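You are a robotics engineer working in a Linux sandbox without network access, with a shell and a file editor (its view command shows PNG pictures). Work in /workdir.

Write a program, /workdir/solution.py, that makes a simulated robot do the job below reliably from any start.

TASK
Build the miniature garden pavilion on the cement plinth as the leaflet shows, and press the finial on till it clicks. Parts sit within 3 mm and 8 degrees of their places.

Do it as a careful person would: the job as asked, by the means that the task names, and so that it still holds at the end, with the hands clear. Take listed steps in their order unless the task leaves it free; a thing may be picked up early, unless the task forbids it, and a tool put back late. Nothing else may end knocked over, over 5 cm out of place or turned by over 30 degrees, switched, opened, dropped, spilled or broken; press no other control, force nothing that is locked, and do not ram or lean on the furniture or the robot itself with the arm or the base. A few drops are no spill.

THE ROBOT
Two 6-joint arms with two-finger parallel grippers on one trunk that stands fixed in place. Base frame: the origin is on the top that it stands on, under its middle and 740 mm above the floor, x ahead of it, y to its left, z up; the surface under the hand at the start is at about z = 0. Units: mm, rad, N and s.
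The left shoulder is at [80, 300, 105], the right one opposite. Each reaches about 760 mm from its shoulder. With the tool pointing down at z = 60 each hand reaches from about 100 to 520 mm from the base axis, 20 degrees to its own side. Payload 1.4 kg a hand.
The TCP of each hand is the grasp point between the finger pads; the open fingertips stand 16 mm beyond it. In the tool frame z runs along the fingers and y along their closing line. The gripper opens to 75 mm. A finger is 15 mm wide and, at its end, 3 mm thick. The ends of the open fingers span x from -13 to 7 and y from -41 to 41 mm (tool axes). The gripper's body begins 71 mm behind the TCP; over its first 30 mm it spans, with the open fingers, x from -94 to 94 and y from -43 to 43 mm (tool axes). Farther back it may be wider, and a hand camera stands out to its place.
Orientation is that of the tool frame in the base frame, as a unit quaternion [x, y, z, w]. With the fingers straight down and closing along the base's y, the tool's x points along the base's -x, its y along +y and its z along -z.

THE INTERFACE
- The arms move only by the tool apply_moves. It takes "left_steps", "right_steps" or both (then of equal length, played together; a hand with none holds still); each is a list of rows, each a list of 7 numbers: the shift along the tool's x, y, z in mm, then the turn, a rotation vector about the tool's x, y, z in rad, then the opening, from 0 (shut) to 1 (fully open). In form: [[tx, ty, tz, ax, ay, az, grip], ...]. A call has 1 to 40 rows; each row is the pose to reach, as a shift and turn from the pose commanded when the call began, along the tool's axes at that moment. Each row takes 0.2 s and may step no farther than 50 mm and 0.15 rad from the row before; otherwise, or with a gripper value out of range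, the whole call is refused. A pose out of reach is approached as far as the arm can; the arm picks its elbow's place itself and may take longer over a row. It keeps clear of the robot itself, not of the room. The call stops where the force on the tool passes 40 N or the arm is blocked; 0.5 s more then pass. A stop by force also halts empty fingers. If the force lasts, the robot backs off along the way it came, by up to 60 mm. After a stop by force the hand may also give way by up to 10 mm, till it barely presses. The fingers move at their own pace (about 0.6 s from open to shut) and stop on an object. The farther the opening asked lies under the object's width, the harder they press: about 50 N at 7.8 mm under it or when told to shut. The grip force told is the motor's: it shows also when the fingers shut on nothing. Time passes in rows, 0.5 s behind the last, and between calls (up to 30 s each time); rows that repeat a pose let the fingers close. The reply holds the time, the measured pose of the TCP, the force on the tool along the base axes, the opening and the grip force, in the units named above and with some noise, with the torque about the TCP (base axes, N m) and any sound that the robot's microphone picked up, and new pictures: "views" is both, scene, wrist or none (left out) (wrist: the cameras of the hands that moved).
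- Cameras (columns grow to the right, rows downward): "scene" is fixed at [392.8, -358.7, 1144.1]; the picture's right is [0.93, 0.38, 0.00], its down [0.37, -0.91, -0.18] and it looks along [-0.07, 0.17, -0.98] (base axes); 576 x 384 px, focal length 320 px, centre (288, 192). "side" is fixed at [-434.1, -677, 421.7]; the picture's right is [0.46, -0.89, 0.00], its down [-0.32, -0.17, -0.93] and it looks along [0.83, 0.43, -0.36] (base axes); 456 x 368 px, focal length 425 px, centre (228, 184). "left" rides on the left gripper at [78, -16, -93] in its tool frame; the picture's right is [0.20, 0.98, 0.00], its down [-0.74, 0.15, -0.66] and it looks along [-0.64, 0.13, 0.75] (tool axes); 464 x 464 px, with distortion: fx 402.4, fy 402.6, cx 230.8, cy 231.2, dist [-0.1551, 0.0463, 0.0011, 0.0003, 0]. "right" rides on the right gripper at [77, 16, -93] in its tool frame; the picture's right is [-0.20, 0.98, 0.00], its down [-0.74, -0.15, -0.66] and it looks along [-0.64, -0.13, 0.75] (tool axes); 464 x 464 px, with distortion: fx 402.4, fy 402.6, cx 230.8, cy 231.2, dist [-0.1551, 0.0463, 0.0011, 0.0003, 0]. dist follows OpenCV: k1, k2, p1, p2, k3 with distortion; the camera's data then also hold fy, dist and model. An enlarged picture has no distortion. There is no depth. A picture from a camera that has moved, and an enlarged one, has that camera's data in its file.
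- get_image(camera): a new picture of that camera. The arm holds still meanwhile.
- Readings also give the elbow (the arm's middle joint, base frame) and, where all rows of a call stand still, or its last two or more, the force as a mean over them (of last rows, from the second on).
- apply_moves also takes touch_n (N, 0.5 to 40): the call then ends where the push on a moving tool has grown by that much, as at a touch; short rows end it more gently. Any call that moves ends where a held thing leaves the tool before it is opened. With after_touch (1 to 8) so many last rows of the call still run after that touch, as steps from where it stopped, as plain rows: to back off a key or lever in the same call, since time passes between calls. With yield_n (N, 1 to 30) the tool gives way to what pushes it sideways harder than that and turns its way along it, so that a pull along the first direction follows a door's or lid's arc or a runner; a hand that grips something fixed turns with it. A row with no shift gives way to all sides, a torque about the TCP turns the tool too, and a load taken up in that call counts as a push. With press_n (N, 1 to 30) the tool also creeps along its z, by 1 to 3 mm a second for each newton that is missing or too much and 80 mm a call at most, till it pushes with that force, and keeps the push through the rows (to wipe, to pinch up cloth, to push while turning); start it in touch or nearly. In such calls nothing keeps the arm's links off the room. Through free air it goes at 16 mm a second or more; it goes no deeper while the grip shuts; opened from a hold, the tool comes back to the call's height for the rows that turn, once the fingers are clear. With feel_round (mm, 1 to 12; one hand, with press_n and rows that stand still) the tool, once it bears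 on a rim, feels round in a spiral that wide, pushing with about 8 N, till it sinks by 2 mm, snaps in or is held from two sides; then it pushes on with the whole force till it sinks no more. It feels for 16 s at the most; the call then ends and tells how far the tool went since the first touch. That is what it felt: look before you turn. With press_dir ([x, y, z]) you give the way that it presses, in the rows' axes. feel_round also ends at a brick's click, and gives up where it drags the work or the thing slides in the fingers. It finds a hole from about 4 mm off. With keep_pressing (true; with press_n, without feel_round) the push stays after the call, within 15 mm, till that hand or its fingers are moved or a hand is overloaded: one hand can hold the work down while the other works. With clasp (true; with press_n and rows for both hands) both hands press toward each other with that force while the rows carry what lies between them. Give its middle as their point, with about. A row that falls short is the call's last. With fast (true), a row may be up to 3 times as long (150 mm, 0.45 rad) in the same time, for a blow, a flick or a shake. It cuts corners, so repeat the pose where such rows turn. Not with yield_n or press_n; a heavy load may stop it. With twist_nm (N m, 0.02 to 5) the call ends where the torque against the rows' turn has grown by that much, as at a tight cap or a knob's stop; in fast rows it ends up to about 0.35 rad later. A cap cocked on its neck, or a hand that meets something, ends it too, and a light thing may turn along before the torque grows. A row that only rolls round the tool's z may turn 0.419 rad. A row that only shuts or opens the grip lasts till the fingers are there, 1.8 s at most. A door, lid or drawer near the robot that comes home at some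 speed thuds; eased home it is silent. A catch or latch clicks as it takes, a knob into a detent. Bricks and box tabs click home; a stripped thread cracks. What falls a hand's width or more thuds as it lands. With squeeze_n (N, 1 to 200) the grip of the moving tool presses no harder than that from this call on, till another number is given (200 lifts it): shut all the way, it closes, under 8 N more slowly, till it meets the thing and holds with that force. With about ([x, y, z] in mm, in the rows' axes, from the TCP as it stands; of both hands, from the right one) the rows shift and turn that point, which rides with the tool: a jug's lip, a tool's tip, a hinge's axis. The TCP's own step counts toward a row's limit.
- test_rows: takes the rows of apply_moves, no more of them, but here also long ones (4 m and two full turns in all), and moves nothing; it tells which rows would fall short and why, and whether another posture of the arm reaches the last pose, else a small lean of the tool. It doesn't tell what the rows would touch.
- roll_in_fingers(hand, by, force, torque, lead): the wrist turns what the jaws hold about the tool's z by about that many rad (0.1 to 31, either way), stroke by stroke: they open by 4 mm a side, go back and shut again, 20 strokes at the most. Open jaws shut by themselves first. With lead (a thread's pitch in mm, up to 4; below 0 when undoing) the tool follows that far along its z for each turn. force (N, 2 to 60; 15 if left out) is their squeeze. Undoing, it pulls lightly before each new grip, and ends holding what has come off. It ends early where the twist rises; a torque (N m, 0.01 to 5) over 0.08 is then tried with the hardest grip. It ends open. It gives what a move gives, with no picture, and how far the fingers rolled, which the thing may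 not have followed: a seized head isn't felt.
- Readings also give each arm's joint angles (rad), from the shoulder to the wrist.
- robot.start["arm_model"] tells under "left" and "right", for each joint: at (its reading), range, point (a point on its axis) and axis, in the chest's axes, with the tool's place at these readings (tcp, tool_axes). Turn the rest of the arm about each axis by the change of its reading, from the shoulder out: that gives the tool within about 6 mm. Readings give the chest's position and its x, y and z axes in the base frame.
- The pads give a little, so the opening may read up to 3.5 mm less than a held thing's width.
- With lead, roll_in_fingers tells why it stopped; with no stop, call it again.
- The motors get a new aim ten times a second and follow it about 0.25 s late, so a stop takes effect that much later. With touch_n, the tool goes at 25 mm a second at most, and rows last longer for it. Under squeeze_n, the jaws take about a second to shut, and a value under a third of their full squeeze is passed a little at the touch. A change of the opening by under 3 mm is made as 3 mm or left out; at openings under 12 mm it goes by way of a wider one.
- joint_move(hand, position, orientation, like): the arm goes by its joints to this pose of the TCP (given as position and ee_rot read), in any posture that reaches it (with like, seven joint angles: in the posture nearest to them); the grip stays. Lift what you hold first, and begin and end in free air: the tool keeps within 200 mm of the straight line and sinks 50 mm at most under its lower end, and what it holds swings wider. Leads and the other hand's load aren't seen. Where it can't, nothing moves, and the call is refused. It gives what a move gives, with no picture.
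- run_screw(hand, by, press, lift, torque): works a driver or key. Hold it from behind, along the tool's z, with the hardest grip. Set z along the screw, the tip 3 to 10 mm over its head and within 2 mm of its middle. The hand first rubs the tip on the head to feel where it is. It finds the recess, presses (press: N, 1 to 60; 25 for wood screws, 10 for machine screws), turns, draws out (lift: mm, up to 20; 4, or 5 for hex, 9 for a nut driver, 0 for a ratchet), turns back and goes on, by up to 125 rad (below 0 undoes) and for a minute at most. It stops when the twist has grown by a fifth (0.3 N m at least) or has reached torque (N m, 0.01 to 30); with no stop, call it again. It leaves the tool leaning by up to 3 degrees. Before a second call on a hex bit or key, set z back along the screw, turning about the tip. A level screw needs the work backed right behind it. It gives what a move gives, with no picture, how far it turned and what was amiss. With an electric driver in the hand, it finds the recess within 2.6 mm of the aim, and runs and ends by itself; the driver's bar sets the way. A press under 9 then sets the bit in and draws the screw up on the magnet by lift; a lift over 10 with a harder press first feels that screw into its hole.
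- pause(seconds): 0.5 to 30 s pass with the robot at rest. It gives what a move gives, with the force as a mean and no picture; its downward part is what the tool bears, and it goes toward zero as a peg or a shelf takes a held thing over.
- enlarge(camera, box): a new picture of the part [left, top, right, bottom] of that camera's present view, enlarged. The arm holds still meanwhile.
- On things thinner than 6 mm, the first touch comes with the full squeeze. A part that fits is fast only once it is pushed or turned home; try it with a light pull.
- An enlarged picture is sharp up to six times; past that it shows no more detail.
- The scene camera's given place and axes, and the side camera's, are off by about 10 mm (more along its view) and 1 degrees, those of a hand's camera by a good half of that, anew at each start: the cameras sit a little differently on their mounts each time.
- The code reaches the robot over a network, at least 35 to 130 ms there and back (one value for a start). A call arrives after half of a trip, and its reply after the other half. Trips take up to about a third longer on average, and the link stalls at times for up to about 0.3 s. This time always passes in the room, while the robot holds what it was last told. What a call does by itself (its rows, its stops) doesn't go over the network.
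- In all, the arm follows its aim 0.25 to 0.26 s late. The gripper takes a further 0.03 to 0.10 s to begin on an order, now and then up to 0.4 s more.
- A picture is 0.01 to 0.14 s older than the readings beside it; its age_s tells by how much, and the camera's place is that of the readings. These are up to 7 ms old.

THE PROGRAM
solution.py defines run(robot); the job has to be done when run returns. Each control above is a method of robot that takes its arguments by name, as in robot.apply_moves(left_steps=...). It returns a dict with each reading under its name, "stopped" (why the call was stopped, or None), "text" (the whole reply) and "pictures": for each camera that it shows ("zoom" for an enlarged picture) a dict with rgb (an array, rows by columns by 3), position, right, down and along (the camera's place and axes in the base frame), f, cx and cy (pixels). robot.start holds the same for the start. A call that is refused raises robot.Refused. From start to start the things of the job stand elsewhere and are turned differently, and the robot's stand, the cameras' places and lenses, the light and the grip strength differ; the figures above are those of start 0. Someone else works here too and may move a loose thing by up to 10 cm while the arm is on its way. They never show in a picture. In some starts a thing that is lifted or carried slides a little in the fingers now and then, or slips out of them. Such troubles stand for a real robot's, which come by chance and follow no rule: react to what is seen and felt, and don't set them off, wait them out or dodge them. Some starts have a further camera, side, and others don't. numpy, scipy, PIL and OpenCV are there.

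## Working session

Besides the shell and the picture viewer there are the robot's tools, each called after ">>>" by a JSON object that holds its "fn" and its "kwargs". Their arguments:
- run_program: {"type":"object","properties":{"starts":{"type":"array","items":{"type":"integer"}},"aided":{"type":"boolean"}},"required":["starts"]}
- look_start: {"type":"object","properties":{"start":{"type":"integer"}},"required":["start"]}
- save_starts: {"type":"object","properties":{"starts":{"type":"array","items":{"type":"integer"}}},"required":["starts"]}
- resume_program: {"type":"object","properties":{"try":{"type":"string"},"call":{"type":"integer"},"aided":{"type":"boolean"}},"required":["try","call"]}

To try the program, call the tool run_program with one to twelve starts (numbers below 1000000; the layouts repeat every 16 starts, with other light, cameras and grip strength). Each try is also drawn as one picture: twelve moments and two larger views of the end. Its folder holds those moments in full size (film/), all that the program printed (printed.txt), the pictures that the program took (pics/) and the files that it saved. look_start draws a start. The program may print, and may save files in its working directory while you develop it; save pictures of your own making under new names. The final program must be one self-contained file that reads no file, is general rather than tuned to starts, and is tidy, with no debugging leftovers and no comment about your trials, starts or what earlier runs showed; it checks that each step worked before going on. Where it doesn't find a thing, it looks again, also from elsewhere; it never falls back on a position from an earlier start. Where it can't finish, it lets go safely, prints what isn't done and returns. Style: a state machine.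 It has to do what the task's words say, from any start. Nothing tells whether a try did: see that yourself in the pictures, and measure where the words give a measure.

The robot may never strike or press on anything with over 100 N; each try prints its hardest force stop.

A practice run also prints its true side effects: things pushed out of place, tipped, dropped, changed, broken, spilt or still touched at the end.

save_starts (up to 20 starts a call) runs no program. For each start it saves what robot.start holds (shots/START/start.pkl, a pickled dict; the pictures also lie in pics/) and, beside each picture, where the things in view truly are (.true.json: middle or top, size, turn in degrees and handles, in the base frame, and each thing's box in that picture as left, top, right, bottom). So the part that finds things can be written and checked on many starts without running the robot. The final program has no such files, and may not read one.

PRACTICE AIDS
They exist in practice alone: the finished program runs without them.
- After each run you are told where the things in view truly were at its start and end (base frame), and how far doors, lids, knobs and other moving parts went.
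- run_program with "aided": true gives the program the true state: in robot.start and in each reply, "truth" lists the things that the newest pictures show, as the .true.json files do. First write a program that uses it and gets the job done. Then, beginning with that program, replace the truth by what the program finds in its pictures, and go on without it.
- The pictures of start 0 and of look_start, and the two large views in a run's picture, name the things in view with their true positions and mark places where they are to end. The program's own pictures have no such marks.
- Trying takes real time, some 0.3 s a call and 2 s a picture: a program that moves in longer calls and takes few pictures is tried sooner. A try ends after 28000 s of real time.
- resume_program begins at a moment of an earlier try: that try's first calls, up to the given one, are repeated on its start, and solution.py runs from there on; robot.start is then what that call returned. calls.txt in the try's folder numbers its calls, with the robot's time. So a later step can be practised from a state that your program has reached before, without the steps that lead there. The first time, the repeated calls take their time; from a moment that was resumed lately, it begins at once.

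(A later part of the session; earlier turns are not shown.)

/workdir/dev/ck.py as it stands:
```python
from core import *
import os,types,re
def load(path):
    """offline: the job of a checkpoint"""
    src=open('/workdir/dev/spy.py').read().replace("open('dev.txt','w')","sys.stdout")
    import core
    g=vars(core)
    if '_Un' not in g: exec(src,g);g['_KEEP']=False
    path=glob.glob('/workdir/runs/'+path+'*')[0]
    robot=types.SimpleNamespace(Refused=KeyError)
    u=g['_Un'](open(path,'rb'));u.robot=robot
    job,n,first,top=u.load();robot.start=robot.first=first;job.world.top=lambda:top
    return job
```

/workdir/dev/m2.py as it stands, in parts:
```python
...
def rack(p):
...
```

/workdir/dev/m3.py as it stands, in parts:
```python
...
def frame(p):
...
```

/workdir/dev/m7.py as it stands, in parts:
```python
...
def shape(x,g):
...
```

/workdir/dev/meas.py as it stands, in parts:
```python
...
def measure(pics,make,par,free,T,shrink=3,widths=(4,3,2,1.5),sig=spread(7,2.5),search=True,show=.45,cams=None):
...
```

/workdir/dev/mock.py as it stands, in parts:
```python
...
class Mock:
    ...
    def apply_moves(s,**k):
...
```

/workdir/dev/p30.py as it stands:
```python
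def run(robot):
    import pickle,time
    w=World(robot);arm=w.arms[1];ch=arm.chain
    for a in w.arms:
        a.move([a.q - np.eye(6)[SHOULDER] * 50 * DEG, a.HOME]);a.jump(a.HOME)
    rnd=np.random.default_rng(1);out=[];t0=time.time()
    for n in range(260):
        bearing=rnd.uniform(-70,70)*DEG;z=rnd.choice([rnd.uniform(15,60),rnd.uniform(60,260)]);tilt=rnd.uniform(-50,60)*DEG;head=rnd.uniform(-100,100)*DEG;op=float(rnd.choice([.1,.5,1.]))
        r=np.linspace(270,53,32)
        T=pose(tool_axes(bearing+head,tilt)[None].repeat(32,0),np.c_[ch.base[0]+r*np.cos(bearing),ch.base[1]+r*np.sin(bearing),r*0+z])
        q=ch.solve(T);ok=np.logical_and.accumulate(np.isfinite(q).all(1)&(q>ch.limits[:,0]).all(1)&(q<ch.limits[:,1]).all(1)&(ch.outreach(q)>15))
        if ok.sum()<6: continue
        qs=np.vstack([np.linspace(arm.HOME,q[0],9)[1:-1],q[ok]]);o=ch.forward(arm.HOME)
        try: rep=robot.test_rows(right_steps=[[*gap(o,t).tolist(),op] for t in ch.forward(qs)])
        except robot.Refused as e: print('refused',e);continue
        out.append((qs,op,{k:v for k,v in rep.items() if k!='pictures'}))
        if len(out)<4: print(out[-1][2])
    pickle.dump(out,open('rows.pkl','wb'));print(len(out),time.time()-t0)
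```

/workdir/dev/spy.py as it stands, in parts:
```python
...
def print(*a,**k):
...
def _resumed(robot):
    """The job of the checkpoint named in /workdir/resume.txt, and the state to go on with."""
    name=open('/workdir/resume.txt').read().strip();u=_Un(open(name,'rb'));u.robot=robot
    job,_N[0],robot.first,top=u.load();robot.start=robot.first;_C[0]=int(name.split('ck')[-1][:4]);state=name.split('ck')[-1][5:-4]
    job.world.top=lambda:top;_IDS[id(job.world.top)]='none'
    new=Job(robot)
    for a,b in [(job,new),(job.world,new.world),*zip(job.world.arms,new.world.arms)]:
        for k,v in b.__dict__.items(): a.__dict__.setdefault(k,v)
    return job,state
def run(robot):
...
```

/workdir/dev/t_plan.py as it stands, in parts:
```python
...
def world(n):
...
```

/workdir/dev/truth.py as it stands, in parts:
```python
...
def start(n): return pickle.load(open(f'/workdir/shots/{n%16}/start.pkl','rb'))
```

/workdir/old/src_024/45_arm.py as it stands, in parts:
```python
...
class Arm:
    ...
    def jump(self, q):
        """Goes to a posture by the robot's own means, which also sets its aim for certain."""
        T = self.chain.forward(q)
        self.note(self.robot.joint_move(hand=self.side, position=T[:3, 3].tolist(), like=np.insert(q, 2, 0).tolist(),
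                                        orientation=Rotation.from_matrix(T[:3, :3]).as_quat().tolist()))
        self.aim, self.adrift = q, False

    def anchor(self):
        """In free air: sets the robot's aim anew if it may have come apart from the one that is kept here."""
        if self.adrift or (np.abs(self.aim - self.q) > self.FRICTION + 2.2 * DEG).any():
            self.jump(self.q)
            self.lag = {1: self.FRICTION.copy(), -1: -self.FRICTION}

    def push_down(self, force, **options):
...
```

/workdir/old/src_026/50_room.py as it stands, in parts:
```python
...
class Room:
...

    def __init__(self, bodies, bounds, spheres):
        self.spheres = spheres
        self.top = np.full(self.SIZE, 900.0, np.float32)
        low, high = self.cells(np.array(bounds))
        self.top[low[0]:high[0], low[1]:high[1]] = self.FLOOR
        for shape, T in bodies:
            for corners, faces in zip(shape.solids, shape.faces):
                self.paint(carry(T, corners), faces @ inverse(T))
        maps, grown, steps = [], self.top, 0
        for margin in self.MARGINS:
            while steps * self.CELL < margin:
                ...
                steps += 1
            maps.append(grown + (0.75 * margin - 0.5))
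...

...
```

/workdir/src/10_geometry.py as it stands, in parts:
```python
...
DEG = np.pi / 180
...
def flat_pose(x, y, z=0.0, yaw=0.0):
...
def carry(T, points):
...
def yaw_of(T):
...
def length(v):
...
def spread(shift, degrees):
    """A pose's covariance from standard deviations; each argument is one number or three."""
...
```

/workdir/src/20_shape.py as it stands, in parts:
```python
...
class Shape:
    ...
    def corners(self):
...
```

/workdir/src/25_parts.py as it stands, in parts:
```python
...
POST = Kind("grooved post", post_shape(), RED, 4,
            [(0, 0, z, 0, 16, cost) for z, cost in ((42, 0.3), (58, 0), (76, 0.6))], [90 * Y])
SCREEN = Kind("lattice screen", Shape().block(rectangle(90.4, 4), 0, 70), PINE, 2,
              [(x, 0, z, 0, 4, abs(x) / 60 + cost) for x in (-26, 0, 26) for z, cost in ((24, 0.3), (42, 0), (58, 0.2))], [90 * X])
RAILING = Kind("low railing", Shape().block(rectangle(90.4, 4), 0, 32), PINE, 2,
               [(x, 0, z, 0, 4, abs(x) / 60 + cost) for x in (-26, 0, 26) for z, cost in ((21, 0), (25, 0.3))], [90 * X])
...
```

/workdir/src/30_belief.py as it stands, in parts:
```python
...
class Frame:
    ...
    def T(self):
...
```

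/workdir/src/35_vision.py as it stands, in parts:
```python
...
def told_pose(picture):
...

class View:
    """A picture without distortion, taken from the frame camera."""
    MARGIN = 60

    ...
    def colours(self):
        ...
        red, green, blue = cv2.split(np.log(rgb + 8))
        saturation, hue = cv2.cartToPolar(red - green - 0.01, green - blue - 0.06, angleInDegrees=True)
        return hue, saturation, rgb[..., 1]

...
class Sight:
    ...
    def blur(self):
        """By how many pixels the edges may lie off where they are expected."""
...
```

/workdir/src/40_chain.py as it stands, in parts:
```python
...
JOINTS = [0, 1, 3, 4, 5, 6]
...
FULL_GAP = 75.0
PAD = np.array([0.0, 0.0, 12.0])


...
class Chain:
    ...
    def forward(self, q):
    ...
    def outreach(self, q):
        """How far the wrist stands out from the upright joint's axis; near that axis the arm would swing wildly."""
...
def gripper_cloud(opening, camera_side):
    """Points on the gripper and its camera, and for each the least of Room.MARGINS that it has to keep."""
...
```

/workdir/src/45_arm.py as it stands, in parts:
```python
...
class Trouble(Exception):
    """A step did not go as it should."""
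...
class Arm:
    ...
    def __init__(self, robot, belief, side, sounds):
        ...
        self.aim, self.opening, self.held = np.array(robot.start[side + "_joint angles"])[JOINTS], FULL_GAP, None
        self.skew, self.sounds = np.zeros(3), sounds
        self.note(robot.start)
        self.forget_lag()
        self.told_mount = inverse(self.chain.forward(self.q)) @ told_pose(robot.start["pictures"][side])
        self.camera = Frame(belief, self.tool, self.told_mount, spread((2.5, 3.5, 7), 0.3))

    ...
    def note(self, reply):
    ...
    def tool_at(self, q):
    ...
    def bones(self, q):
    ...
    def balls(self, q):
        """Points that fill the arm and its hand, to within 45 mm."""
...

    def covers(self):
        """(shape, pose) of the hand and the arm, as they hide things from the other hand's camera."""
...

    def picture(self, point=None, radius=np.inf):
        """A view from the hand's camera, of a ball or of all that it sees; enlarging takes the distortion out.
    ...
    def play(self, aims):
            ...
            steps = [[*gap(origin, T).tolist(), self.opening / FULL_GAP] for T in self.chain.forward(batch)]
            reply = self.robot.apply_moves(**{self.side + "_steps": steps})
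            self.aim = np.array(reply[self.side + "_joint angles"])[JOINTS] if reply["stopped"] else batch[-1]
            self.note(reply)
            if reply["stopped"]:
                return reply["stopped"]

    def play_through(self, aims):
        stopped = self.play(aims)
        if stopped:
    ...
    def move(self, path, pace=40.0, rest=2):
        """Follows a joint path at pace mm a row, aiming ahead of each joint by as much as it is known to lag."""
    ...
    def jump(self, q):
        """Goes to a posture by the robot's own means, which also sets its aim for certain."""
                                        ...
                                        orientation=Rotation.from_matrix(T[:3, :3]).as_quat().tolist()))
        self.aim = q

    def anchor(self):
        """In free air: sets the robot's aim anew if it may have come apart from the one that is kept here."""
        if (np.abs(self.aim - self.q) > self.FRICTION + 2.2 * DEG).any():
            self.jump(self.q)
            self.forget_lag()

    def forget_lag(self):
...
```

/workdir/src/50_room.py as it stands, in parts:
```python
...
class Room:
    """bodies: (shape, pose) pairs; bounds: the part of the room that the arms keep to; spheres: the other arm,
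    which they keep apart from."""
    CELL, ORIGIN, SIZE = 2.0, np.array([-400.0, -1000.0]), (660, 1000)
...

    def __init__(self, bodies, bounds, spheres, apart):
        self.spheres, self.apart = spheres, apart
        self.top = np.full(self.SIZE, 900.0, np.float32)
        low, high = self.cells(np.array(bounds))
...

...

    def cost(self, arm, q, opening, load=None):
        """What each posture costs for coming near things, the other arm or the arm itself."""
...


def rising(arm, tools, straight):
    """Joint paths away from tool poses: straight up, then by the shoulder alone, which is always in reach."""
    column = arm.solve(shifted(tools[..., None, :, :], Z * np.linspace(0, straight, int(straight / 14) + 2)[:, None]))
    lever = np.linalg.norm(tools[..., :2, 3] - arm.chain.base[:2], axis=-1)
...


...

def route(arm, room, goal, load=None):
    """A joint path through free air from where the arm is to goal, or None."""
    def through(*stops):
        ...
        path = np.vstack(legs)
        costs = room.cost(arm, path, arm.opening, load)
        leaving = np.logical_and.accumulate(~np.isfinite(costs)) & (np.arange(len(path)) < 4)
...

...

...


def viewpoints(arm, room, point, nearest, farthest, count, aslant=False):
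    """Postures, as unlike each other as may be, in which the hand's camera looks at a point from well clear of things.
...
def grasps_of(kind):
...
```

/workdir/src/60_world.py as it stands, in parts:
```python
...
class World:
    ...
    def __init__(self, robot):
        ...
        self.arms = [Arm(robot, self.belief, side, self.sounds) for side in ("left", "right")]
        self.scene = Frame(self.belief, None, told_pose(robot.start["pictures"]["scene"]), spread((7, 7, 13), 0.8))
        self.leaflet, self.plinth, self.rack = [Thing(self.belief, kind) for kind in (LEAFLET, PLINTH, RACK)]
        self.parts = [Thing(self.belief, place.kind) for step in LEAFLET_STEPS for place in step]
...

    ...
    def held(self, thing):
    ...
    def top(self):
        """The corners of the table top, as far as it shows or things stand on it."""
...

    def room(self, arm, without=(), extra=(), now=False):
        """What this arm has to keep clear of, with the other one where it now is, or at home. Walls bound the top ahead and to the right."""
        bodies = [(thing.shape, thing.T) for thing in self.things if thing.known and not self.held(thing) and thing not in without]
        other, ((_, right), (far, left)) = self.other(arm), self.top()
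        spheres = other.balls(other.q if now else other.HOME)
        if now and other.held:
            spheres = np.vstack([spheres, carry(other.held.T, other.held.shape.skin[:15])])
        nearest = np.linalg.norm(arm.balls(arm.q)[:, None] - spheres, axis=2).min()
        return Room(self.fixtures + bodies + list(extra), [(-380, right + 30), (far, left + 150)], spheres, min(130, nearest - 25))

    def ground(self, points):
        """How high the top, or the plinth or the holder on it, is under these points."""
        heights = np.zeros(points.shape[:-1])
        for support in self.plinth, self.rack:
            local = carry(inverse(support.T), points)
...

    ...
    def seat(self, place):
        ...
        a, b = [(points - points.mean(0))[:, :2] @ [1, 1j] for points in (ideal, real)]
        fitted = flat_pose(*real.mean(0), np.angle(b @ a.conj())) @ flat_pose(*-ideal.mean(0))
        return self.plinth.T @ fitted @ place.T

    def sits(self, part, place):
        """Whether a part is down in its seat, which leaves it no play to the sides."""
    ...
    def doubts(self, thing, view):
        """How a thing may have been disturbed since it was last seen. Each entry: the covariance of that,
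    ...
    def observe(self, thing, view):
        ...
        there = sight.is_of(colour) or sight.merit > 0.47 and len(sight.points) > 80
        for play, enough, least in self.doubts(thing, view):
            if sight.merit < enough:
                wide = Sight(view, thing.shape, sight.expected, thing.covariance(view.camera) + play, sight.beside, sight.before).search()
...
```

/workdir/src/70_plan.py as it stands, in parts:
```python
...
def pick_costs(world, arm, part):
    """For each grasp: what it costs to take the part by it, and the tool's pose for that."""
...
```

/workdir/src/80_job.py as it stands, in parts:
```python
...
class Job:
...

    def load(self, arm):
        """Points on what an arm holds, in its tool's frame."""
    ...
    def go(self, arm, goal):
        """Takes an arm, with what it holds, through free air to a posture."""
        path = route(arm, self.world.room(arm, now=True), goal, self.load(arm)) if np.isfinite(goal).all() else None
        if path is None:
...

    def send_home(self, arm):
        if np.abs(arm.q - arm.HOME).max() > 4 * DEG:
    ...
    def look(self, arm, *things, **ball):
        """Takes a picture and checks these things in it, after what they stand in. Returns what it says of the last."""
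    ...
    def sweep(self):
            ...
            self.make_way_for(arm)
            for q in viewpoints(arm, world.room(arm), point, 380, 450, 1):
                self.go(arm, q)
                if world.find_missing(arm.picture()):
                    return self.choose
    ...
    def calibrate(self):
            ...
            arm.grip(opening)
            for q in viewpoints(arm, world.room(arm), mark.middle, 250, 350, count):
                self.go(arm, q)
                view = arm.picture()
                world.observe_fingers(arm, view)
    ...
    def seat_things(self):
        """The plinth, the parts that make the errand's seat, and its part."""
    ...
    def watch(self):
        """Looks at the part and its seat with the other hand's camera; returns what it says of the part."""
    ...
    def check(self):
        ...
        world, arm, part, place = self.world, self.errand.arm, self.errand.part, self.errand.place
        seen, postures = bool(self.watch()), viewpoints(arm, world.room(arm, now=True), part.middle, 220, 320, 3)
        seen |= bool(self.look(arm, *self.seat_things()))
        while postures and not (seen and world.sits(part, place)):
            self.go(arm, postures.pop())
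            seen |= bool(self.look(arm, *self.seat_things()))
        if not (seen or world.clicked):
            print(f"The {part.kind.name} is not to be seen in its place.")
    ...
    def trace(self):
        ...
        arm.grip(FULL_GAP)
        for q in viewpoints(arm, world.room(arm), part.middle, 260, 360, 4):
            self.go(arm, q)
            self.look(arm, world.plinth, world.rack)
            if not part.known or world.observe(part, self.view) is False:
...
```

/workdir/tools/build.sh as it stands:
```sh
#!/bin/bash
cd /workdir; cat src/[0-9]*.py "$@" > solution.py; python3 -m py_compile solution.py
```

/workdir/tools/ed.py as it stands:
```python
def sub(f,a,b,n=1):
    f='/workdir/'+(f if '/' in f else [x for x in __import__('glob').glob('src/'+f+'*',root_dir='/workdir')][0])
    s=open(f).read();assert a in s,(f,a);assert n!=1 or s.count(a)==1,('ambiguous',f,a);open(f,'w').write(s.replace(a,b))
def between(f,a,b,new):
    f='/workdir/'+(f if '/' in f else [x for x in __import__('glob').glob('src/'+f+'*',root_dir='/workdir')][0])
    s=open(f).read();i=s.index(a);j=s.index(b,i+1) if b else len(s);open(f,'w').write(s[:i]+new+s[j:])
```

```bash
cd /workdir/dev; cat > t_body3.py <<'E'
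from t_body import *
Q=[];Yl=[]
for qs,op,k,why in rows:
    if why and 'body' not in why: continue
    if k is not None and k<9: continue
    n=len(qs) if k is None else k
    for i in range(7,n): Q.append(qs[i]);Yl.append(0)
    if k is not None: Q.append(qs[k]);Yl.append(1)
Q=np.array(Q);Yl=np.array(Yl);T=ch.forward(Q);B=ch.bones(Q)
body=np.concatenate([B[:,:7],np.tile(np.array([ch.base*[1,1,0]+Z*z for z in(20,60)]),(len(Q),1,1))],1)
res=[]
for a in [(x,0,z) for x in(-40,-20,0) for z in(-30,-50,-70,-90)]:
  for b in [(78,16,-93),(88,16,-106),(80,16,-120)]:
    d=np.linalg.norm(carry(T,np.array([a,b]))[:,:,None]-body[:,None],axis=-1).min(-1)
    for ta in range(80,160,3):
        for tb in range(50,110,3):
            bad=(d[:,0]<ta)|(d[:,1]<tb)
            res.append(((~bad[Yl==1]).sum(),bad[Yl==0].sum(),a,b,ta,tb))
for m in 0,1,2,4: print(min((r for r in res if r[0]<=m),key=lambda r:r[1]))
print(len(Q),Yl.sum())
from ck import *
for name,side in('030_start62/ck0470',0),:
    print(glob.glob('/workdir/runs/030_start62/ck04*'))
E
python3 t_body3.py | tail -6; grep -n "errand\|call=" ../runs/030_start62/dev.txt | sed -n '/call=3[5-9]/,$p' | head -40 | cut -c1-160
```

```text
(np.int64(0), np.int64(597), (-20, 0, -90), (80, 16, -120), 137, 95)
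(np.int64(1), np.int64(551), (0, 0, -90), (80, 16, -120), 137, 68)
(np.int64(2), np.int64(380), (-20, 0, -90), (80, 16, -120), 137, 68)
(np.int64(4), np.int64(365), (0, 0, -70), (80, 16, -120), 125, 68)
3470 123
['/workdir/runs/030_start62/ck0425_bring.pkl', '/workdir/runs/030_start62/ck0407_choose.pkl', '/workdir/runs/030_start62/ck0452_choose.pkl', '/workdir/runs/030_start62/ck0452_calibrate.pkl', '/workdir/runs/030_start62/ck0407_pick.pkl', '/workdir/runs/030_start62/ck0450_check.pkl', '/workdir/runs/030_start62/ck0470_pick.pkl', '/workdir/runs/030_start62/ck0470_choose.pkl']
461: 440   hover ->dip call=355 (0.0 0.1 3.7 -0.2 -0.2 -0.2) F(-0.6 -0.3 1.6) runups 3 miss 0.7
466: 443   dip ->sink call=358 (-0.3 0.8 -7.0 0.6 0.4 -0.1) F(-1.1 0.7 -0.6) 
471: 447   sink ->release call=361 (0.2 0.5 -11.9 0.2 0.2 -0.1) F(2.0 0.7 3.4) 
473: 449 [check] t=555 call=364
479: 451 [choose] t=555 call=366
480: 453 [calibrate] t=555 call=366
494: 468 [recover] t=595 call=377
495: 470 [survey] t=600 call=379
515: 498 [choose] t=625 call=407
516: 499   errand grooved post right tilt 50 hold (0.0 0.0 76.0) cost 12.5 drop 0 place (50.0 -50.0 18.0)
517: 499 [pick] t=625 call=407
533: 517 [bring] t=655 call=425
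552: 545   hover ->dip call=441 (0.2 0.1 2.3 0.3 -0.3 -0.0) F(-0.6 -0.9 1.1) runups 2 miss 0.2
557: 549   dip ->sink call=444 (-0.3 0.9 -4.7 -0.2 0.3 1.0) F(0.1 -0.2 0.9) 
562: 554   sink ->release call=447 (0.6 -0.4 -12.0 0.1 -0.2 -0.4) F(0.0 -0.4 2.3) 
564: 557 [check] t=690 call=450
571: 559 [choose] t=690 call=452
572: 562 [calibrate] t=690 call=452
599: 587 [choose] t=747 call=470
600: 590   errand grooved post left tilt 20 hold (0.0 0.0 58.0) cost 11.6 drop 0.0 place None
601: 590 [pick] t=747 call=470
636: 617 [recover] t=806 call=501
653: 654 [recover] t=882 call=522
674: 704 [survey] t=998 call=554
676: 705 [recover] t=998 call=554
677: 705 [survey] t=998 call=554
679: 707 [recover] t=998 call=554
680: 707 [survey] t=998 call=554
682: 708 [recover] t=998 call=554
683: 708 [survey] t=998 call=554
685: 710 [recover] t=998 call=554
686: 710 [survey] t=998 call=554
688: 711 [recover] t=998 call=554
689: 711 [survey] t=998 call=554
691: 712 [recover] t=998 call=554
692: 712 [survey] t=998 call=554
694: 715 [recover] t=998 call=554
695: 715 [survey] t=998 call=554
697: 716 [recover] t=998 call=554
698: 716 [survey] t=998 call=554
```

```bash
cd /workdir; PYTHONPATH=tools python3 - <<'E'
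from ed import *
# room: clearances
sub('50','''    """bodies: (shape, pose) pairs; bounds: the part of the room that the arms keep to; spheres: the other arm,
    which they keep apart from."""''','''    """bodies: (shape, pose) pairs; bounds: the part of the room that the arms keep to; spheres: the other arm,
    which they keep apart from; cramped: by how much each of the clearances may fall short."""''')
sub('50','''    def __init__(self, bodies, bounds, spheres, apart):
        self.spheres, self.apart = spheres, apart
''','''    def __init__(self, bodies, bounds, spheres):
        self.spheres, self.apart, self.cramped = spheres, 130, np.zeros(3)
''')
between('50','    def cost(self, arm, q, opening, load=None):','\n\ndef rising','''    def measure(self, arm, q, opening, load=None):
        """For each posture: its freedom, and its clearances from the arm itself, the other arm and the upright joint's axis."""
        def nearest(points, centres):
            return np.linalg.norm(points[..., None, :] - centres[..., None, :, :], axis=-1).min((-1, -2))

        points, grades = gripper_cloud(round(opening), arm.camera_side)
        if load is not None:
            points, grades = np.vstack([points, load]), np.r_[grades, np.zeros(len(load), int)]
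        tools, bones = arm.tool_at(q), arm.bones(q)
        points, palm, camera = [carry(tools, each) for each in (points, PALM[None], arm.told_mount[None, :3, 3] - 25 * Z)]
        skin, upper_arm = points[..., 5::12, :], np.concatenate([bones[..., :1, :] - 55 * Z, bones[..., :8, :]], -2)
        own = np.min([nearest(palm, upper_arm) - 124, nearest(camera, upper_arm) - 70, nearest(skin, upper_arm) - 50], 0)
        other = np.minimum(nearest(np.concatenate([palm, bones], -2), self.spheres), nearest(np.concatenate([camera, skin], -2), self.spheres) + 40)
        freedom = np.minimum(self.freedom(points, grades), self.freedom(bones[..., 3:, :], self.LINK))
        return freedom, np.stack([own, other - self.apart, arm.chain.outreach(q) - 40], -1)

    def cost(self, arm, q, opening, load=None):
        """What each posture costs for coming near things, the other arm or the arm itself."""
        freedom, clearances = self.measure(arm, q, opening, load)
        return self.COSTS[np.minimum(freedom, np.clip((clearances + self.cramped).min(-1) // 8 + 1, 0, 4).astype(int))]
''')
sub('40','''PAD = np.array([0.0, 0.0, 12.0])
''','''PAD, PALM = np.array([(0.0, 0.0, 12.0), (0.0, 0.0, -70.0)])
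''')
between('60','    def room(self, arm','    def ground','''    def room(self, arm, without=(), extra=(), now=False):
        """What this arm has to keep clear of, with the other one at home. Walls bound the top ahead and to the right.
        now: with both arms where they are, and free to leave from there."""
        bodies = [(thing.shape, thing.T) for thing in self.things if thing.known and not self.held(thing) and thing not in without]
        other, ((_, right), (far, left)) = self.other(arm), self.top()
        spheres = other.balls(other.q if now else other.HOME)
        if now and other.held:
            spheres = np.vstack([spheres, carry(other.held.T, other.held.shape.skin[:15])])
        room = Room(self.fixtures + bodies + list(extra), [(-380, right + 30), (far, left + 150)], spheres)
        if now:
            room.cramped = np.maximum(10 - room.measure(arm, arm.q, arm.opening, arm.load())[1], 0)
        return room

''')
# load moves to the arm
sub('45','''    def covers(self):''','''    def load(self):
        """Points on what the hand holds, in its tool's frame."""
        return self.held and carry(self.held.local, np.vstack([self.held.shape.corners[::3], self.held.shape.skin[::4]]))

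    def covers(self):''')
between('80','    def load(self, arm):','    def send_home','''    def find_way(self, arm, goal):
        """Takes an arm, with what it holds, through free air to a posture; returns whether there was a way."""
        path = route(arm, self.world.room(arm, now=True), goal) if np.isfinite(goal).all() else None
        if path is not None:
            arm.move(path)
            arm.anchor()
        return path is not None

    def go(self, arm, goal):
        if not self.find_way(arm, goal):
            raise Trouble(f"there is no free way for the {arm.side} arm")

    def tour(self, arm, point, nearest, farthest, count):
        """Takes a hand's camera to one place after another from which it sees a point, and yields at each."""
        for q in viewpoints(arm, self.world.room(arm, now=True), point, nearest, farthest, count):
            if self.find_way(arm, q):
                yield

''')
sub('80','self.load(arm)','arm.load()',0)
sub('50','def route(arm, room, goal, load=None):','def route(arm, room, goal):')
sub('50','room.cost(arm, path, arm.opening, load)','room.cost(arm, path, arm.opening, arm.load())')
sub('80','''            for q in viewpoints(arm, world.room(arm), point, 380, 450, 1):
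                self.go(arm, q)
''','''            for _ in self.tour(arm, point, 380, 450, 1):
''')
sub('80','''            for q in viewpoints(arm, world.room(arm), mark.middle, 250, 350, count):
                self.go(arm, q)
''','''            for _ in self.tour(arm, mark.middle, 250, 350, count):
''')
sub('80','''        for q in viewpoints(arm, world.room(arm), part.middle, 260, 360, 4):
            self.go(arm, q)
''','''        for _ in self.tour(arm, part.middle, 260, 360, 4):
''')
sub('80','''        seen, postures = bool(self.watch()), viewpoints(arm, world.room(arm, now=True), part.middle, 220, 320, 3)
        seen |= bool(self.look(arm, *self.seat_things()))
        while postures and not (seen and world.sits(part, place)):
            self.go(arm, postures.pop())
            seen |= bool(self.look(arm, *self.seat_things()))
''','''        seen = bool(self.watch())
        for _ in chain([None], self.tour(arm, part.middle, 220, 320, 3)):
            seen |= bool(self.look(arm, *self.seat_things()))
            if seen and world.sits(part, place):
                break
''')
sub('80','np.isinf(world.room(arm).cost(arm, column, arm.opening, arm.load())).sum()','(world.room(arm).measure(arm, column, arm.opening, arm.load())[0] == 0).sum()')
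# shortfall
sub('45','''            reply = self.robot.apply_moves(**{self.side + "_steps": steps})
            self.aim = np.array(reply[self.side + "_joint angles"])[JOINTS] if reply["stopped"] else batch[-1]
            self.note(reply)
            if reply["stopped"]:
                return reply["stopped"]
''','''            reply = self.robot.apply_moves(**{self.side + "_steps": steps})
            short = next((reply[key] for key in reply if key.startswith(self.side + " hand out of reach")), None)
            stopped, self.adrift = reply["stopped"] or short, self.adrift or bool(short)
            self.aim = np.array(reply[self.side + "_joint angles"])[JOINTS] if stopped else batch[-1]
            self.note(reply)
            if stopped:
                return stopped
''')
sub('45','''        self.skew, self.sounds = np.zeros(3), sounds
''','''        self.skew, self.sounds, self.adrift = np.zeros(3), sounds, False
''')
sub('45','''        self.aim = q

''','''        self.aim, self.adrift = q, False

''')
sub('45','''        if (np.abs(self.aim - self.q) > self.FRICTION + 2.2 * DEG).any():
            self.jump(self.q)
            self.forget_lag()
''','''        if self.adrift or (np.abs(self.aim - self.q) > self.FRICTION + 2.2 * DEG).any():
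            self.jump(self.q)
            self.forget_lag()
''')
# seat and doubts
sub('60','''        fitted = flat_pose(*real.mean(0), np.angle(b @ a.conj())) @ flat_pose(*-ideal.mean(0))
''','''        middle = ideal.mean(0) + np.clip((real - ideal).mean(0), [-3, -3, -0.5], [3, 3, 1.2])
        fitted = flat_pose(*middle, np.angle(b @ a.conj())) @ flat_pose(*-ideal.mean(0))
''')
sub('60','''        for play, enough, least in self.doubts(thing, view):
''','''        for play, enough, least in self.doubts(thing, view) if in_sight > 0.3 or not thing.place else ():
''')
# colour cast
sub('35','''class View:
    """A picture without distortion, taken from the frame camera."""''','''class Camera(Frame):
    """cast: by how much its colours are off, going by the blue of the table top in its first picture."""
    BLUE = np.array([-0.245, -0.135])

    def __init__(self, belief, parent, local, covariance, picture):
        super().__init__(belief, parent, local, covariance)
        logs = np.log(cv2.blur(np.ascontiguousarray(picture["rgb"]), (5, 5)).reshape(-1, 3) + 8.0)
        off = -np.diff(logs[logs[:, 1] > 4.3]) - self.BLUE
        blue = off[(np.abs(off) < 0.16).all(1)]
        self.cast = np.median(blue, 0) if len(blue) > 0.03 * len(logs) else np.zeros(2)


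class View:
    """A picture without distortion, taken by a camera."""''')
sub('35','''red - green - 0.01, green - blue - 0.06, angleInDegrees=True)''','''red - green - float(self.camera.cast[0] + 0.01),
                                          green - blue - float(self.camera.cast[1] + 0.06), angleInDegrees=True)''')
sub('45','Frame(belief, self.tool, self.told_mount, spread((2.5, 3.5, 7), 0.3))','Camera(belief, self.tool, self.told_mount, spread((2.5, 3.5, 7), 0.3), robot.start["pictures"][side])')
sub('60','''        self.scene = Frame(self.belief, None, told_pose(robot.start["pictures"]["scene"]), spread((7, 7, 13), 0.8))
''','''        first = robot.start["pictures"]["scene"]
        self.scene = Camera(self.belief, None, told_pose(first), spread((7, 7, 13), 0.8), first)
''')
E
head -22 src/10_geometry.py; cat dev/sv.py | head -40; cat dev/t_find2.py
```

```text
import re
from functools import cached_property, lru_cache
from itertools import islice

import cv2
import numpy as np
from scipy.spatial import ConvexHull
from scipy.spatial.transform import Rotation

# ----------------------------------------------------------------------------
# Poses: 4x4 matrices, mm and rad. A small change of pose is (shift, turn).
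# ----------------------------------------------------------------------------

X, Y, Z = np.eye(3)
DEG = np.pi / 180


def turn(vector):
    return cv2.Rodrigues(np.asarray(vector, float))[0]


def turn_vector(R):
from truth import *
def survey(n): return pickle.load(open(sorted(glob.glob(f'/workdir/runs/01[234]_start{n if n==0 else n+16}/survey.pkl'))[0],'rb'))
class FakeRobot:
    def __init__(s,start,m): s.start,s.m=start,m
    def enlarge(s,camera,box):
        m=s.m;k=576/(box[2]-box[0])/3;A=np.array([[k,0,-box[0]*3*k+.5*k-.5],[0,k,-box[1]*3*k+.5*k-.5]])
        return {'pictures':{'zoom':dict(m,rgb=cv2.warpAffine(m['rgb'],A,(576,384),flags=cv2.INTER_CUBIC),f=m['f']*k,cx=(m['cx']-box[0]*3)*k,cy=(m['cy']-box[1]*3)*k)}}
from sv import *
import types
M=pickle.load(open('mosaics.pkl','rb'));ims=[]
for arg in sys.argv[1:]:
    n,name=arg.split(':');n=int(n);s=survey(n);w=World(types.SimpleNamespace(start=s['start']))
    for a,q in zip(w.arms,s['q']): a.read(a.chain.forward(q))
    w.scene.reset(None,M[n][1],spread(1,.1));v=w.overview=View(M[n][0],w.scene);L=layout(n)
    for k,T in L:
        if name in k.name:
            t=[t for t in w.things if t.kind is k][0];t.reset(None,T,on_top(T,2,3,1));g=w.sight(t,v).search()
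            sp=w.spots(k,v);print(arg,'merit',round(g.merit,2),len(g.points),np.round(g.shares(k.colour),2),'spots',np.linalg.norm(sp[:,:2]-t.middle[:2],axis=1).round())
            ims.append(draw([g],4 if k.shape.radius<40 else 1,crop=30,colour=(255,0,255)))
mont(ims,8,'../view/m.png',200)
```

>>> {"fn": "save_starts", "kwargs": {"starts": [56,59,54,55,48,42,57,62]}}

```text
shots/56: start.pkl, pics/000_scene.true.json, pics/000_right.true.json, pics/000_left.true.json, pics/000_side.true.json
shots/59: start.pkl, pics/000_scene.true.json, pics/000_right.true.json, pics/000_left.true.json, pics/000_side.true.json
shots/54: start.pkl, pics/000_scene.true.json, pics/000_right.true.json, pics/000_left.true.json, pics/000_side.true.json
shots/55: start.pkl, pics/000_scene.true.json, pics/000_right.true.json, pics/000_left.true.json, pics/000_side.true.json
shots/48: start.pkl, pics/000_scene.true.json, pics/000_right.true.json, pics/000_left.true.json, pics/000_side.true.json
shots/42: start.pkl, pics/000_scene.true.json, pics/000_right.true.json, pics/000_left.true.json, pics/000_side.true.json
shots/57: start.pkl, pics/000_scene.true.json, pics/000_right.true.json, pics/000_left.true.json, pics/000_side.true.json
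shots/62: start.pkl, pics/000_scene.true.json, pics/000_right.true.json, pics/000_left.true.json, pics/000_side.true.json
```

```bash
cd /workdir; PYTHONPATH=tools python3 - <<'E'
from ed import *
sub('80','''        seen = bool(self.watch())
        for _ in chain([None], self.tour(arm, part.middle, 220, 320, 3)):
            seen |= bool(self.look(arm, *self.seat_things()))
            if seen and world.sits(part, place):
                break
''','''        seen, tour = bool(self.watch()), self.tour(arm, part.middle, 220, 320, 3)
        seen |= bool(self.look(arm, *self.seat_things()))
        while not (seen and world.sits(part, place)) and next(tour, None) is not None:
            seen |= bool(self.look(arm, *self.seat_things()))
''')
sub('80','''                yield

''','''                yield q

''')
sub('dev/spy.py','''    new=Job(robot)
''','''    new=Job(robot)
    for a,b in [(job.world.scene,new.world.scene)]+[(a.camera,b.camera) for a,b in zip(job.world.arms,new.world.arms)]: a.cast=b.cast
''')
sub('dev/ck.py','''    return job''','''    for c in [job.world.scene]+[a.camera for a in job.world.arms]: c.__dict__.setdefault('cast',np.zeros(2))
    for a in job.world.arms: a.__dict__.setdefault('adrift',False)
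    return job''')
E
cd dev; cat > t_cast2.py <<'E'
from core import *
import types
for n in [*range(16),42,48,54,55,56,57,59,62]:
    s=pickle.load(open(f'/workdir/shots/{n}/start.pkl','rb'));w=World(types.SimpleNamespace(start=s))
    print(n,*[np.round(c.cast+[.01,.06],2) for c in(w.scene,w.arms[0].camera,w.arms[1].camera)])
E
python3 t_cast2.py; nproc; (for n in "0 1 2 3" "4 5 6 7" "8 9 10 11" "12 13 14 15"; do python3 t_plan.py $n > /tmp/plan_${n%% *}.txt 2>&1 & done; wait; cat /tmp/plan_{0,4,8,12}.txt)
```

```text
0 [0.07 0.09] [0.04 0.07] [0.05 0.1 ]
1 [0.01 0.06] [-0.    0.04] [0.01 0.07]
2 [0.02 0.06] [0.01 0.05] [0.03 0.05]
3 [0.02 0.08] [0.01 0.05] [0.01 0.06]
4 [0.05 0.13] [0.06 0.11] [0.05 0.13]
5 [0.1  0.11] [0.09 0.11] [0.03 0.07]
6 [0.03 0.02] [0.03 0.02] [-0.03  0.02]
7 [0.06 0.13] [0.04 0.1 ] [-0.01  0.09]
8 [0.1  0.15] [0.06 0.12] [0.07 0.14]
9 [0.02 0.11] [0.02 0.1 ] [-0.01  0.08]
10 [0.03 0.08] [0.08 0.12] [0.02 0.12]
11 [0.07 0.12] [0.07 0.16] [0.03 0.11]
12 [-0.    0.08] [0.07 0.12] [0.06 0.12]
13 [0.04 0.12] [0.07 0.14] [0.02 0.12]
14 [0.05 0.11] [0.04 0.12] [0.01 0.11]
15 [0.   0.04] [0.04 0.08] [0.04 0.07]
42 [0.06 0.13] [0.06 0.12] [0.04 0.12]
48 [0.03 0.09] [-0.04  0.06] [-0.    0.09]
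54 [0.02 0.03] [-0.01  0.02] [0.   0.02]
55 [-0.02  0.05] [-0.02  0.06] [-0.01  0.05]
56 [0.06 0.12] [0.05 0.11] [0.13 0.17]
57 [0.04 0.06] [0.05 0.07] [-0.02  0.03]
59 [0.07 0.14] [0.06 0.13] [0.09 0.14]
62 [0.01 0.09] [0.03 0.12] [0.   0.11]
2
0 bloc:r10/12:r20/7 stoo:r20/7d4 stoo:r30/7d4 tabl:r20/6 post:r40/8 post:r30/8 post:r30/8 post:r30/8 scre:*** rail:r40/7 rail:r20/7 fram:r20/8 roof:r40/7 roof:r40/9 fini:r60/10 36s
1 bloc:r10/8 stoo:r20/5d4 stoo:r40/6d4 tabl:r20/6 post:l20/8 post:r30/8 post:l10/8 post:l10/8 scre:l30/7 rail:l20/7 rail:r40/9 fram:l-10/7 roof:r20/7 roof:r30/8 fini:r60/11 30s
2 bloc:l30/12 stoo:r20/4d4 stoo:r10/5d4 tabl:r10/7 post:r20/8 post:r20/8 post:r20/8 post:r30/8 scre:r40/8 rail:r20/6 rail:r20/6 fram:r20/8 roof:r30/7 roof:r30/7 fini:r-60/15 36s
3 bloc:r20/12:l20/7 tabl:r20/6 stoo:l40/6d4 stoo:l20/5d4 post:l20/8 post:l10/8 post:l-10/10 post:l-20/11 scre:l30/7 rail:l20/6 rail:l20/7 fram:l0/7 roof:r40/7 roof:r40/8 fini:r60/10 32s
4 bloc:r-10/8 stoo:r30/5d4 tabl:r20/6 stoo:r30/5d4 post:r10/8 post:r20/8 post:r30/8 post:r60/10 scre:r30/7 rail:r20/6 rail:r20/7 fram:l20/8 roof:r20/7 roof:r30/7 fini:r60/10 36s
5 bloc:r-20/14:r10/7 stoo:r-20/6d4 stoo:r40/5d4 tabl:r0/6 post:l30/8 post:r20/8 post:r30/8 post:r60/10 scre:r40/8 rail:r20/6 rail:r40/8 fram:l20/7 roof:r20/7 roof:r40/7 fini:r60/10 36s
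6 bloc:r20/12:r20/8 stoo:r20/5d4 stoo:r20/5d4 tabl:r20/6 post:r30/8 post:l20/8 post:r30/8 post:l20/8 scre:l30/7 rail:l30/8d15 rail:l20/6 fram:l20/7 roof:r30/7 roof:r20/8 fini:r100/20:r90/9 43s
7 bloc:l30/8 stoo:r10/5d4 tabl:r-40/9 stoo:r20/5d4 post:r30/8 post:r30/8 post:r40/8 post:r50/9 scre:r40/7 rail:r40/7 rail:r40/8 fram:l30/9 roof:r30/7 roof:r30/8 fini:r100/22:r90/9 26s
8 bloc:r10/7 stoo:r10/6d4 stoo:r10/7 tabl:r-10/7 post:r20/8 post:r20/8 post:r20/8 post:r30/8 scre:r30/6 rail:r40/11 rail:r20/7 fram:r30/9 roof:r30/7 roof:r30/7 fini:r-120/26:r90/9 46s
9 bloc:r10/8 stoo:r10/5d4 stoo:r20/5d4 tabl:r10/6 post:r20/8 post:r20/8 post:r20/8 post:r20/8 scre:r20/7 rail:r20/6 rail:r20/6 fram:r0/7 roof:r30/7 roof:r30/7 fini:r30/21:r90/9 35s
10 bloc:l20/8 stoo:l20/5d4 stoo:l20/5d4 tabl:l20/6 post:l30/8 post:l30/8 post:l20/8 post:*** scre:l30/7 rail:*** rail:l30/10d15 fram:l20/7 roof:l30/7 roof:l30/9 fini:l90/9 33s
11 bloc:r0/7 tabl:r-20/8 stoo:r40/5d4 stoo:r10/5d4 post:r30/8 post:r30/8 post:r20/8 post:r30/8 scre:r30/7 rail:*** rail:r20/7 fram:r20/8 roof:r30/8 roof:r30/8 fini:r90/9 23s
12 bloc:r0/7 tabl:r10/6 stoo:r20/6d4 post:r20/8 post:r20/8 post:r20/8 post:r20/8 scre:r30/6 rail:r40/8 rail:r20/7 fram:r20/8 roof:r30/7 roof:r40/7 31s
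13 bloc:r-20/9 stoo:r30/7d4 tabl:r0/7 post:r20/8 post:l20/8 post:r30/8 post:r40/8 scre:r40/7 rail:r20/7 rail:r40/8 fram:l20/9 roof:r30/7 roof:r40/7 fini:r-50/15 36s
14 bloc:r20/7 stoo:r20/5d4 tabl:r10/6 stoo:r20/5d4 post:r30/8 post:r30/8 post:r30/8 post:*** scre:r30/7 rail:*** rail:r20/7 fram:r30/9 roof:r30/7 roof:r40/7 fini:r60/10 32s
15 bloc:r0/11:r20/7 stoo:r-10/5d4 stoo:r-10/6d4 tabl:r20/6 post:r20/8 post:r20/8 post:r20/8 post:r30/8 scre:r40/7 rail:r20/6 rail:r20/6 fram:r20/7 roof:r30/7 roof:r30/7 fini:r90/9 33s
```

```bash
cd /workdir/dev; grep "errand grooved" ../runs/028_start42/dev.txt; cat > t_post.py <<'E'
from t_plan import *
for n in map(int,sys.argv[1:]):
    w=world(n);print(n,'rack',w.rack.T[:3,3].round(),round(yaw_of(w.rack.T)/DEG),'plinth',w.plinth.T[:3,3].round())
    for p in w.parts:
        if p.kind in(POST,SCREEN,RAILING):
            o=[]
            for a in w.arms:
                c,t=pick_costs(w,a,p);g=grasps_of(p.kind)
                o.append(a.side[0]+' '+' '.join(f'{g[k].tilt}/{carry(g[k].T,PAD)[2]:.0f}:{c[k]:.0f}' for k in np.argsort(c)[:6] if np.isfinite(c[k])))
            print(p.kind.name,p.T[:3,3].round(),'r',[round(length((p.T[:3,3]-a.chain.base)[:2])) for a in w.arms],o)
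E
python3 t_post.py 10 14
```

```text
 275   errand grooved post left tilt 30 hold (0.0 0.0 76.0) cost 7.8 drop 0 place (-50.0 50.0 18.0)
 323   errand grooved post left tilt 20 hold (0.0 0.0 76.0) cost 7.8 drop 0 place (-50.0 -50.0 18.0)
 376   errand grooved post left tilt 10 hold (0.0 0.0 76.0) cost 7.9 drop 0 place (50.0 -50.0 18.0)
 422   errand grooved post left tilt 10 hold (0.0 0.0 76.0) cost 8.6 drop 0 place (50.0 50.0 18.0)
10 rack [199. 449.   0.] -97 plinth [495. 189.   0.]
grooved post [165. 543.   6.] r [265, 850] ['l 20/58:2 10/58:2 0/58:2 10/42:3 20/76:3 10/76:3', 'r ']
grooved post [158. 483.   6.] r [208, 789] ['l 10/58:2 20/58:2 0/58:3 10/76:3 20/76:3 10/42:3', 'r ']
grooved post [151. 424.   6.] r [154, 730] ['l 10/58:3 0/58:3 0/42:3 10/76:3 -10/58:3 0/76:3', 'r ']
grooved post [144. 364.   6.] r [106, 669] ['l ', 'r ']
lattice screen [246. 443.   6.] r [235, 766] ['l 10/42:2 10/58:2 20/42:2 20/58:2 0/42:2 0/58:2', 'r ']
low railing [211. 502.   6.] r [252, 816] ['l 10/21:5 20/25:5 10/25:5 0/25:5 -10/25:6', 'r ']
low railing [198. 393.   6.] r [166, 707] ['l 20/25:5 10/25:5 30/25:7 30/21:7 -10/25:8', 'r ']
14 rack [197. 153.   0.] -83 plinth [ 467. -148.    0.]
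grooved post [141. 237.   6.] r [103, 543] ['l ', 'r ']
grooved post [149. 178.   6.] r [151, 486] ['l 0/58:3 -10/58:3 10/76:3 0/76:3 0/42:3 -20/58:4', 'r 30/76:3 20/76:4 20/58:5']
grooved post [156. 118.   6.] r [206, 429] ['l 10/58:2 20/58:2 0/58:3 10/76:3 20/76:3 10/42:3', 'r 20/58:2 30/58:2 10/58:3 20/42:3 20/76:3 30/76:3']
grooved post [163.  59.   6.] r [262, 373] ['l 20/58:2 10/58:2 0/58:2 10/42:3 20/76:3 10/76:3', 'r 20/58:2 10/58:2 30/58:2 40/58:3 20/42:3 20/76:3']
lattice screen [244. 159.   6.] r [232, 495] ['l 10/42:2 10/58:2 20/42:2 20/58:2 0/42:2 0/58:2', 'r 30/42:2 30/58:3 20/42:3 40/42:3 20/58:3 40/58:3']
low railing [195. 209.   6.] r [163, 527] ['l 20/25:5', 'r 20/25:6']
low railing [209.  99.   6.] r [250, 426] ['l 10/21:5 10/25:5 0/25:5 20/25:6 20/25:6', 'r 40/25:3 50/25:4 10/25:5 20/25:5 30/25:5 40/21:5']
```

```bash
cd /workdir; sed -i 's/range(260)/range(1100)/; s/z=rnd.choice(\[rnd.uniform(15,60),rnd.uniform(60,260)\]);tilt=rnd.uniform(-50,60)\*DEG;head=rnd.uniform(-100,100)\*DEG;op=float(rnd.choice(\[.1,.5,1.\]))/z=rnd.uniform(15,150);tilt=rnd.uniform(-35,35)*DEG;head=rnd.uniform(-115,115)*DEG;op=float(rnd.choice([.2,.5,.5,.75]))/; s/r=np.linspace(270,53,32)/r=np.linspace(190,66,32)/; s/default_rng(1)/default_rng(2)/; s/len(out)<4/0/' dev/p30.py; tools/build.sh dev/p30.py
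```

```text
(no output)
```

>>> {"fn": "run_program", "kwargs": {"starts": [0]}}

```text
start 0: the program ran to its end; ended at 70 s after 1018 calls; force stops 0; side effects: none; picture: runs/033_start0/film.png
truly, at the start (base frame, mm): cement plinth middle [510.0, -194.0, 15.0], turned -82.0 degrees; step block middle [376.0, -632.0, 10.0], turned 25.0 degrees; miniature table middle [354.0, -449.0, 19.0], turned 28.0 degrees; drum stool middle [397.0, -544.0, 13.0], turned -108.0 degrees; drum stool middle [521.0, -589.0, 13.0], turned 21.0 degrees; grooved post middle [255.0, 179.0, 56.0], turned -117.0 degrees; grooved post middle [227.0, 126.0, 56.0], turned -117.0 degrees; grooved post middle [200.0, 73.0, 56.0], turned -117.0 degrees; grooved post middle [172.0, 19.0, 56.0], turned -117.0 degrees; low railing middle [283.0, 125.0, 22.0], turned -117.0 degrees; low railing middle [232.0, 27.0, 22.0], turned -117.0 degrees; lattice screen middle [295.0, 57.0, 41.0], turned -117.0 degrees; beam frame middle [262.0, -192.0, 6.0], turned 44.0 degrees; large roof middle [589.0, -449.0, 32.0], turned -143.0 degrees; small roof middle [125.0, -453.0, 25.0], turned 103.0 degrees; finial middle [319.0, -377.0, 7.0], turned -143.0 degrees
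truly, at the end (base frame, mm): cement plinth middle [510.0, -194.0, 15.0], turned -82.0 degrees; step block middle [376.0, -632.0, 10.0], turned 25.0 degrees; miniature table middle [354.0, -449.0, 19.0], turned 28.0 degrees; drum stool middle [397.0, -544.0, 13.0], turned -108.0 degrees; drum stool middle [521.0, -589.0, 13.0], turned 21.0 degrees; grooved post middle [255.0, 179.0, 56.0], turned -117.0 degrees; grooved post middle [227.0, 126.0, 56.0], turned -117.0 degrees; grooved post middle [200.0, 73.0, 56.0], turned -117.0 degrees; grooved post middle [172.0, 19.0, 56.0], turned -117.0 degrees; low railing middle [283.0, 125.0, 22.0], turned -117.0 degrees; low railing middle [232.0, 27.0, 22.0], turned -117.0 degrees; lattice screen middle [295.0, 57.0, 41.0], turned -117.0 degrees; beam frame middle [262.0, -192.0, 6.0], turned 44.0 degrees; large roof middle [589.0, -449.0, 32.0], turned -143.0 degrees; small roof middle [125.0, -453.0, 25.0], turned 103.0 degrees; finial middle [319.0, -377.0, 7.0], turned -143.0 degrees
1014 172.13877391815186
```

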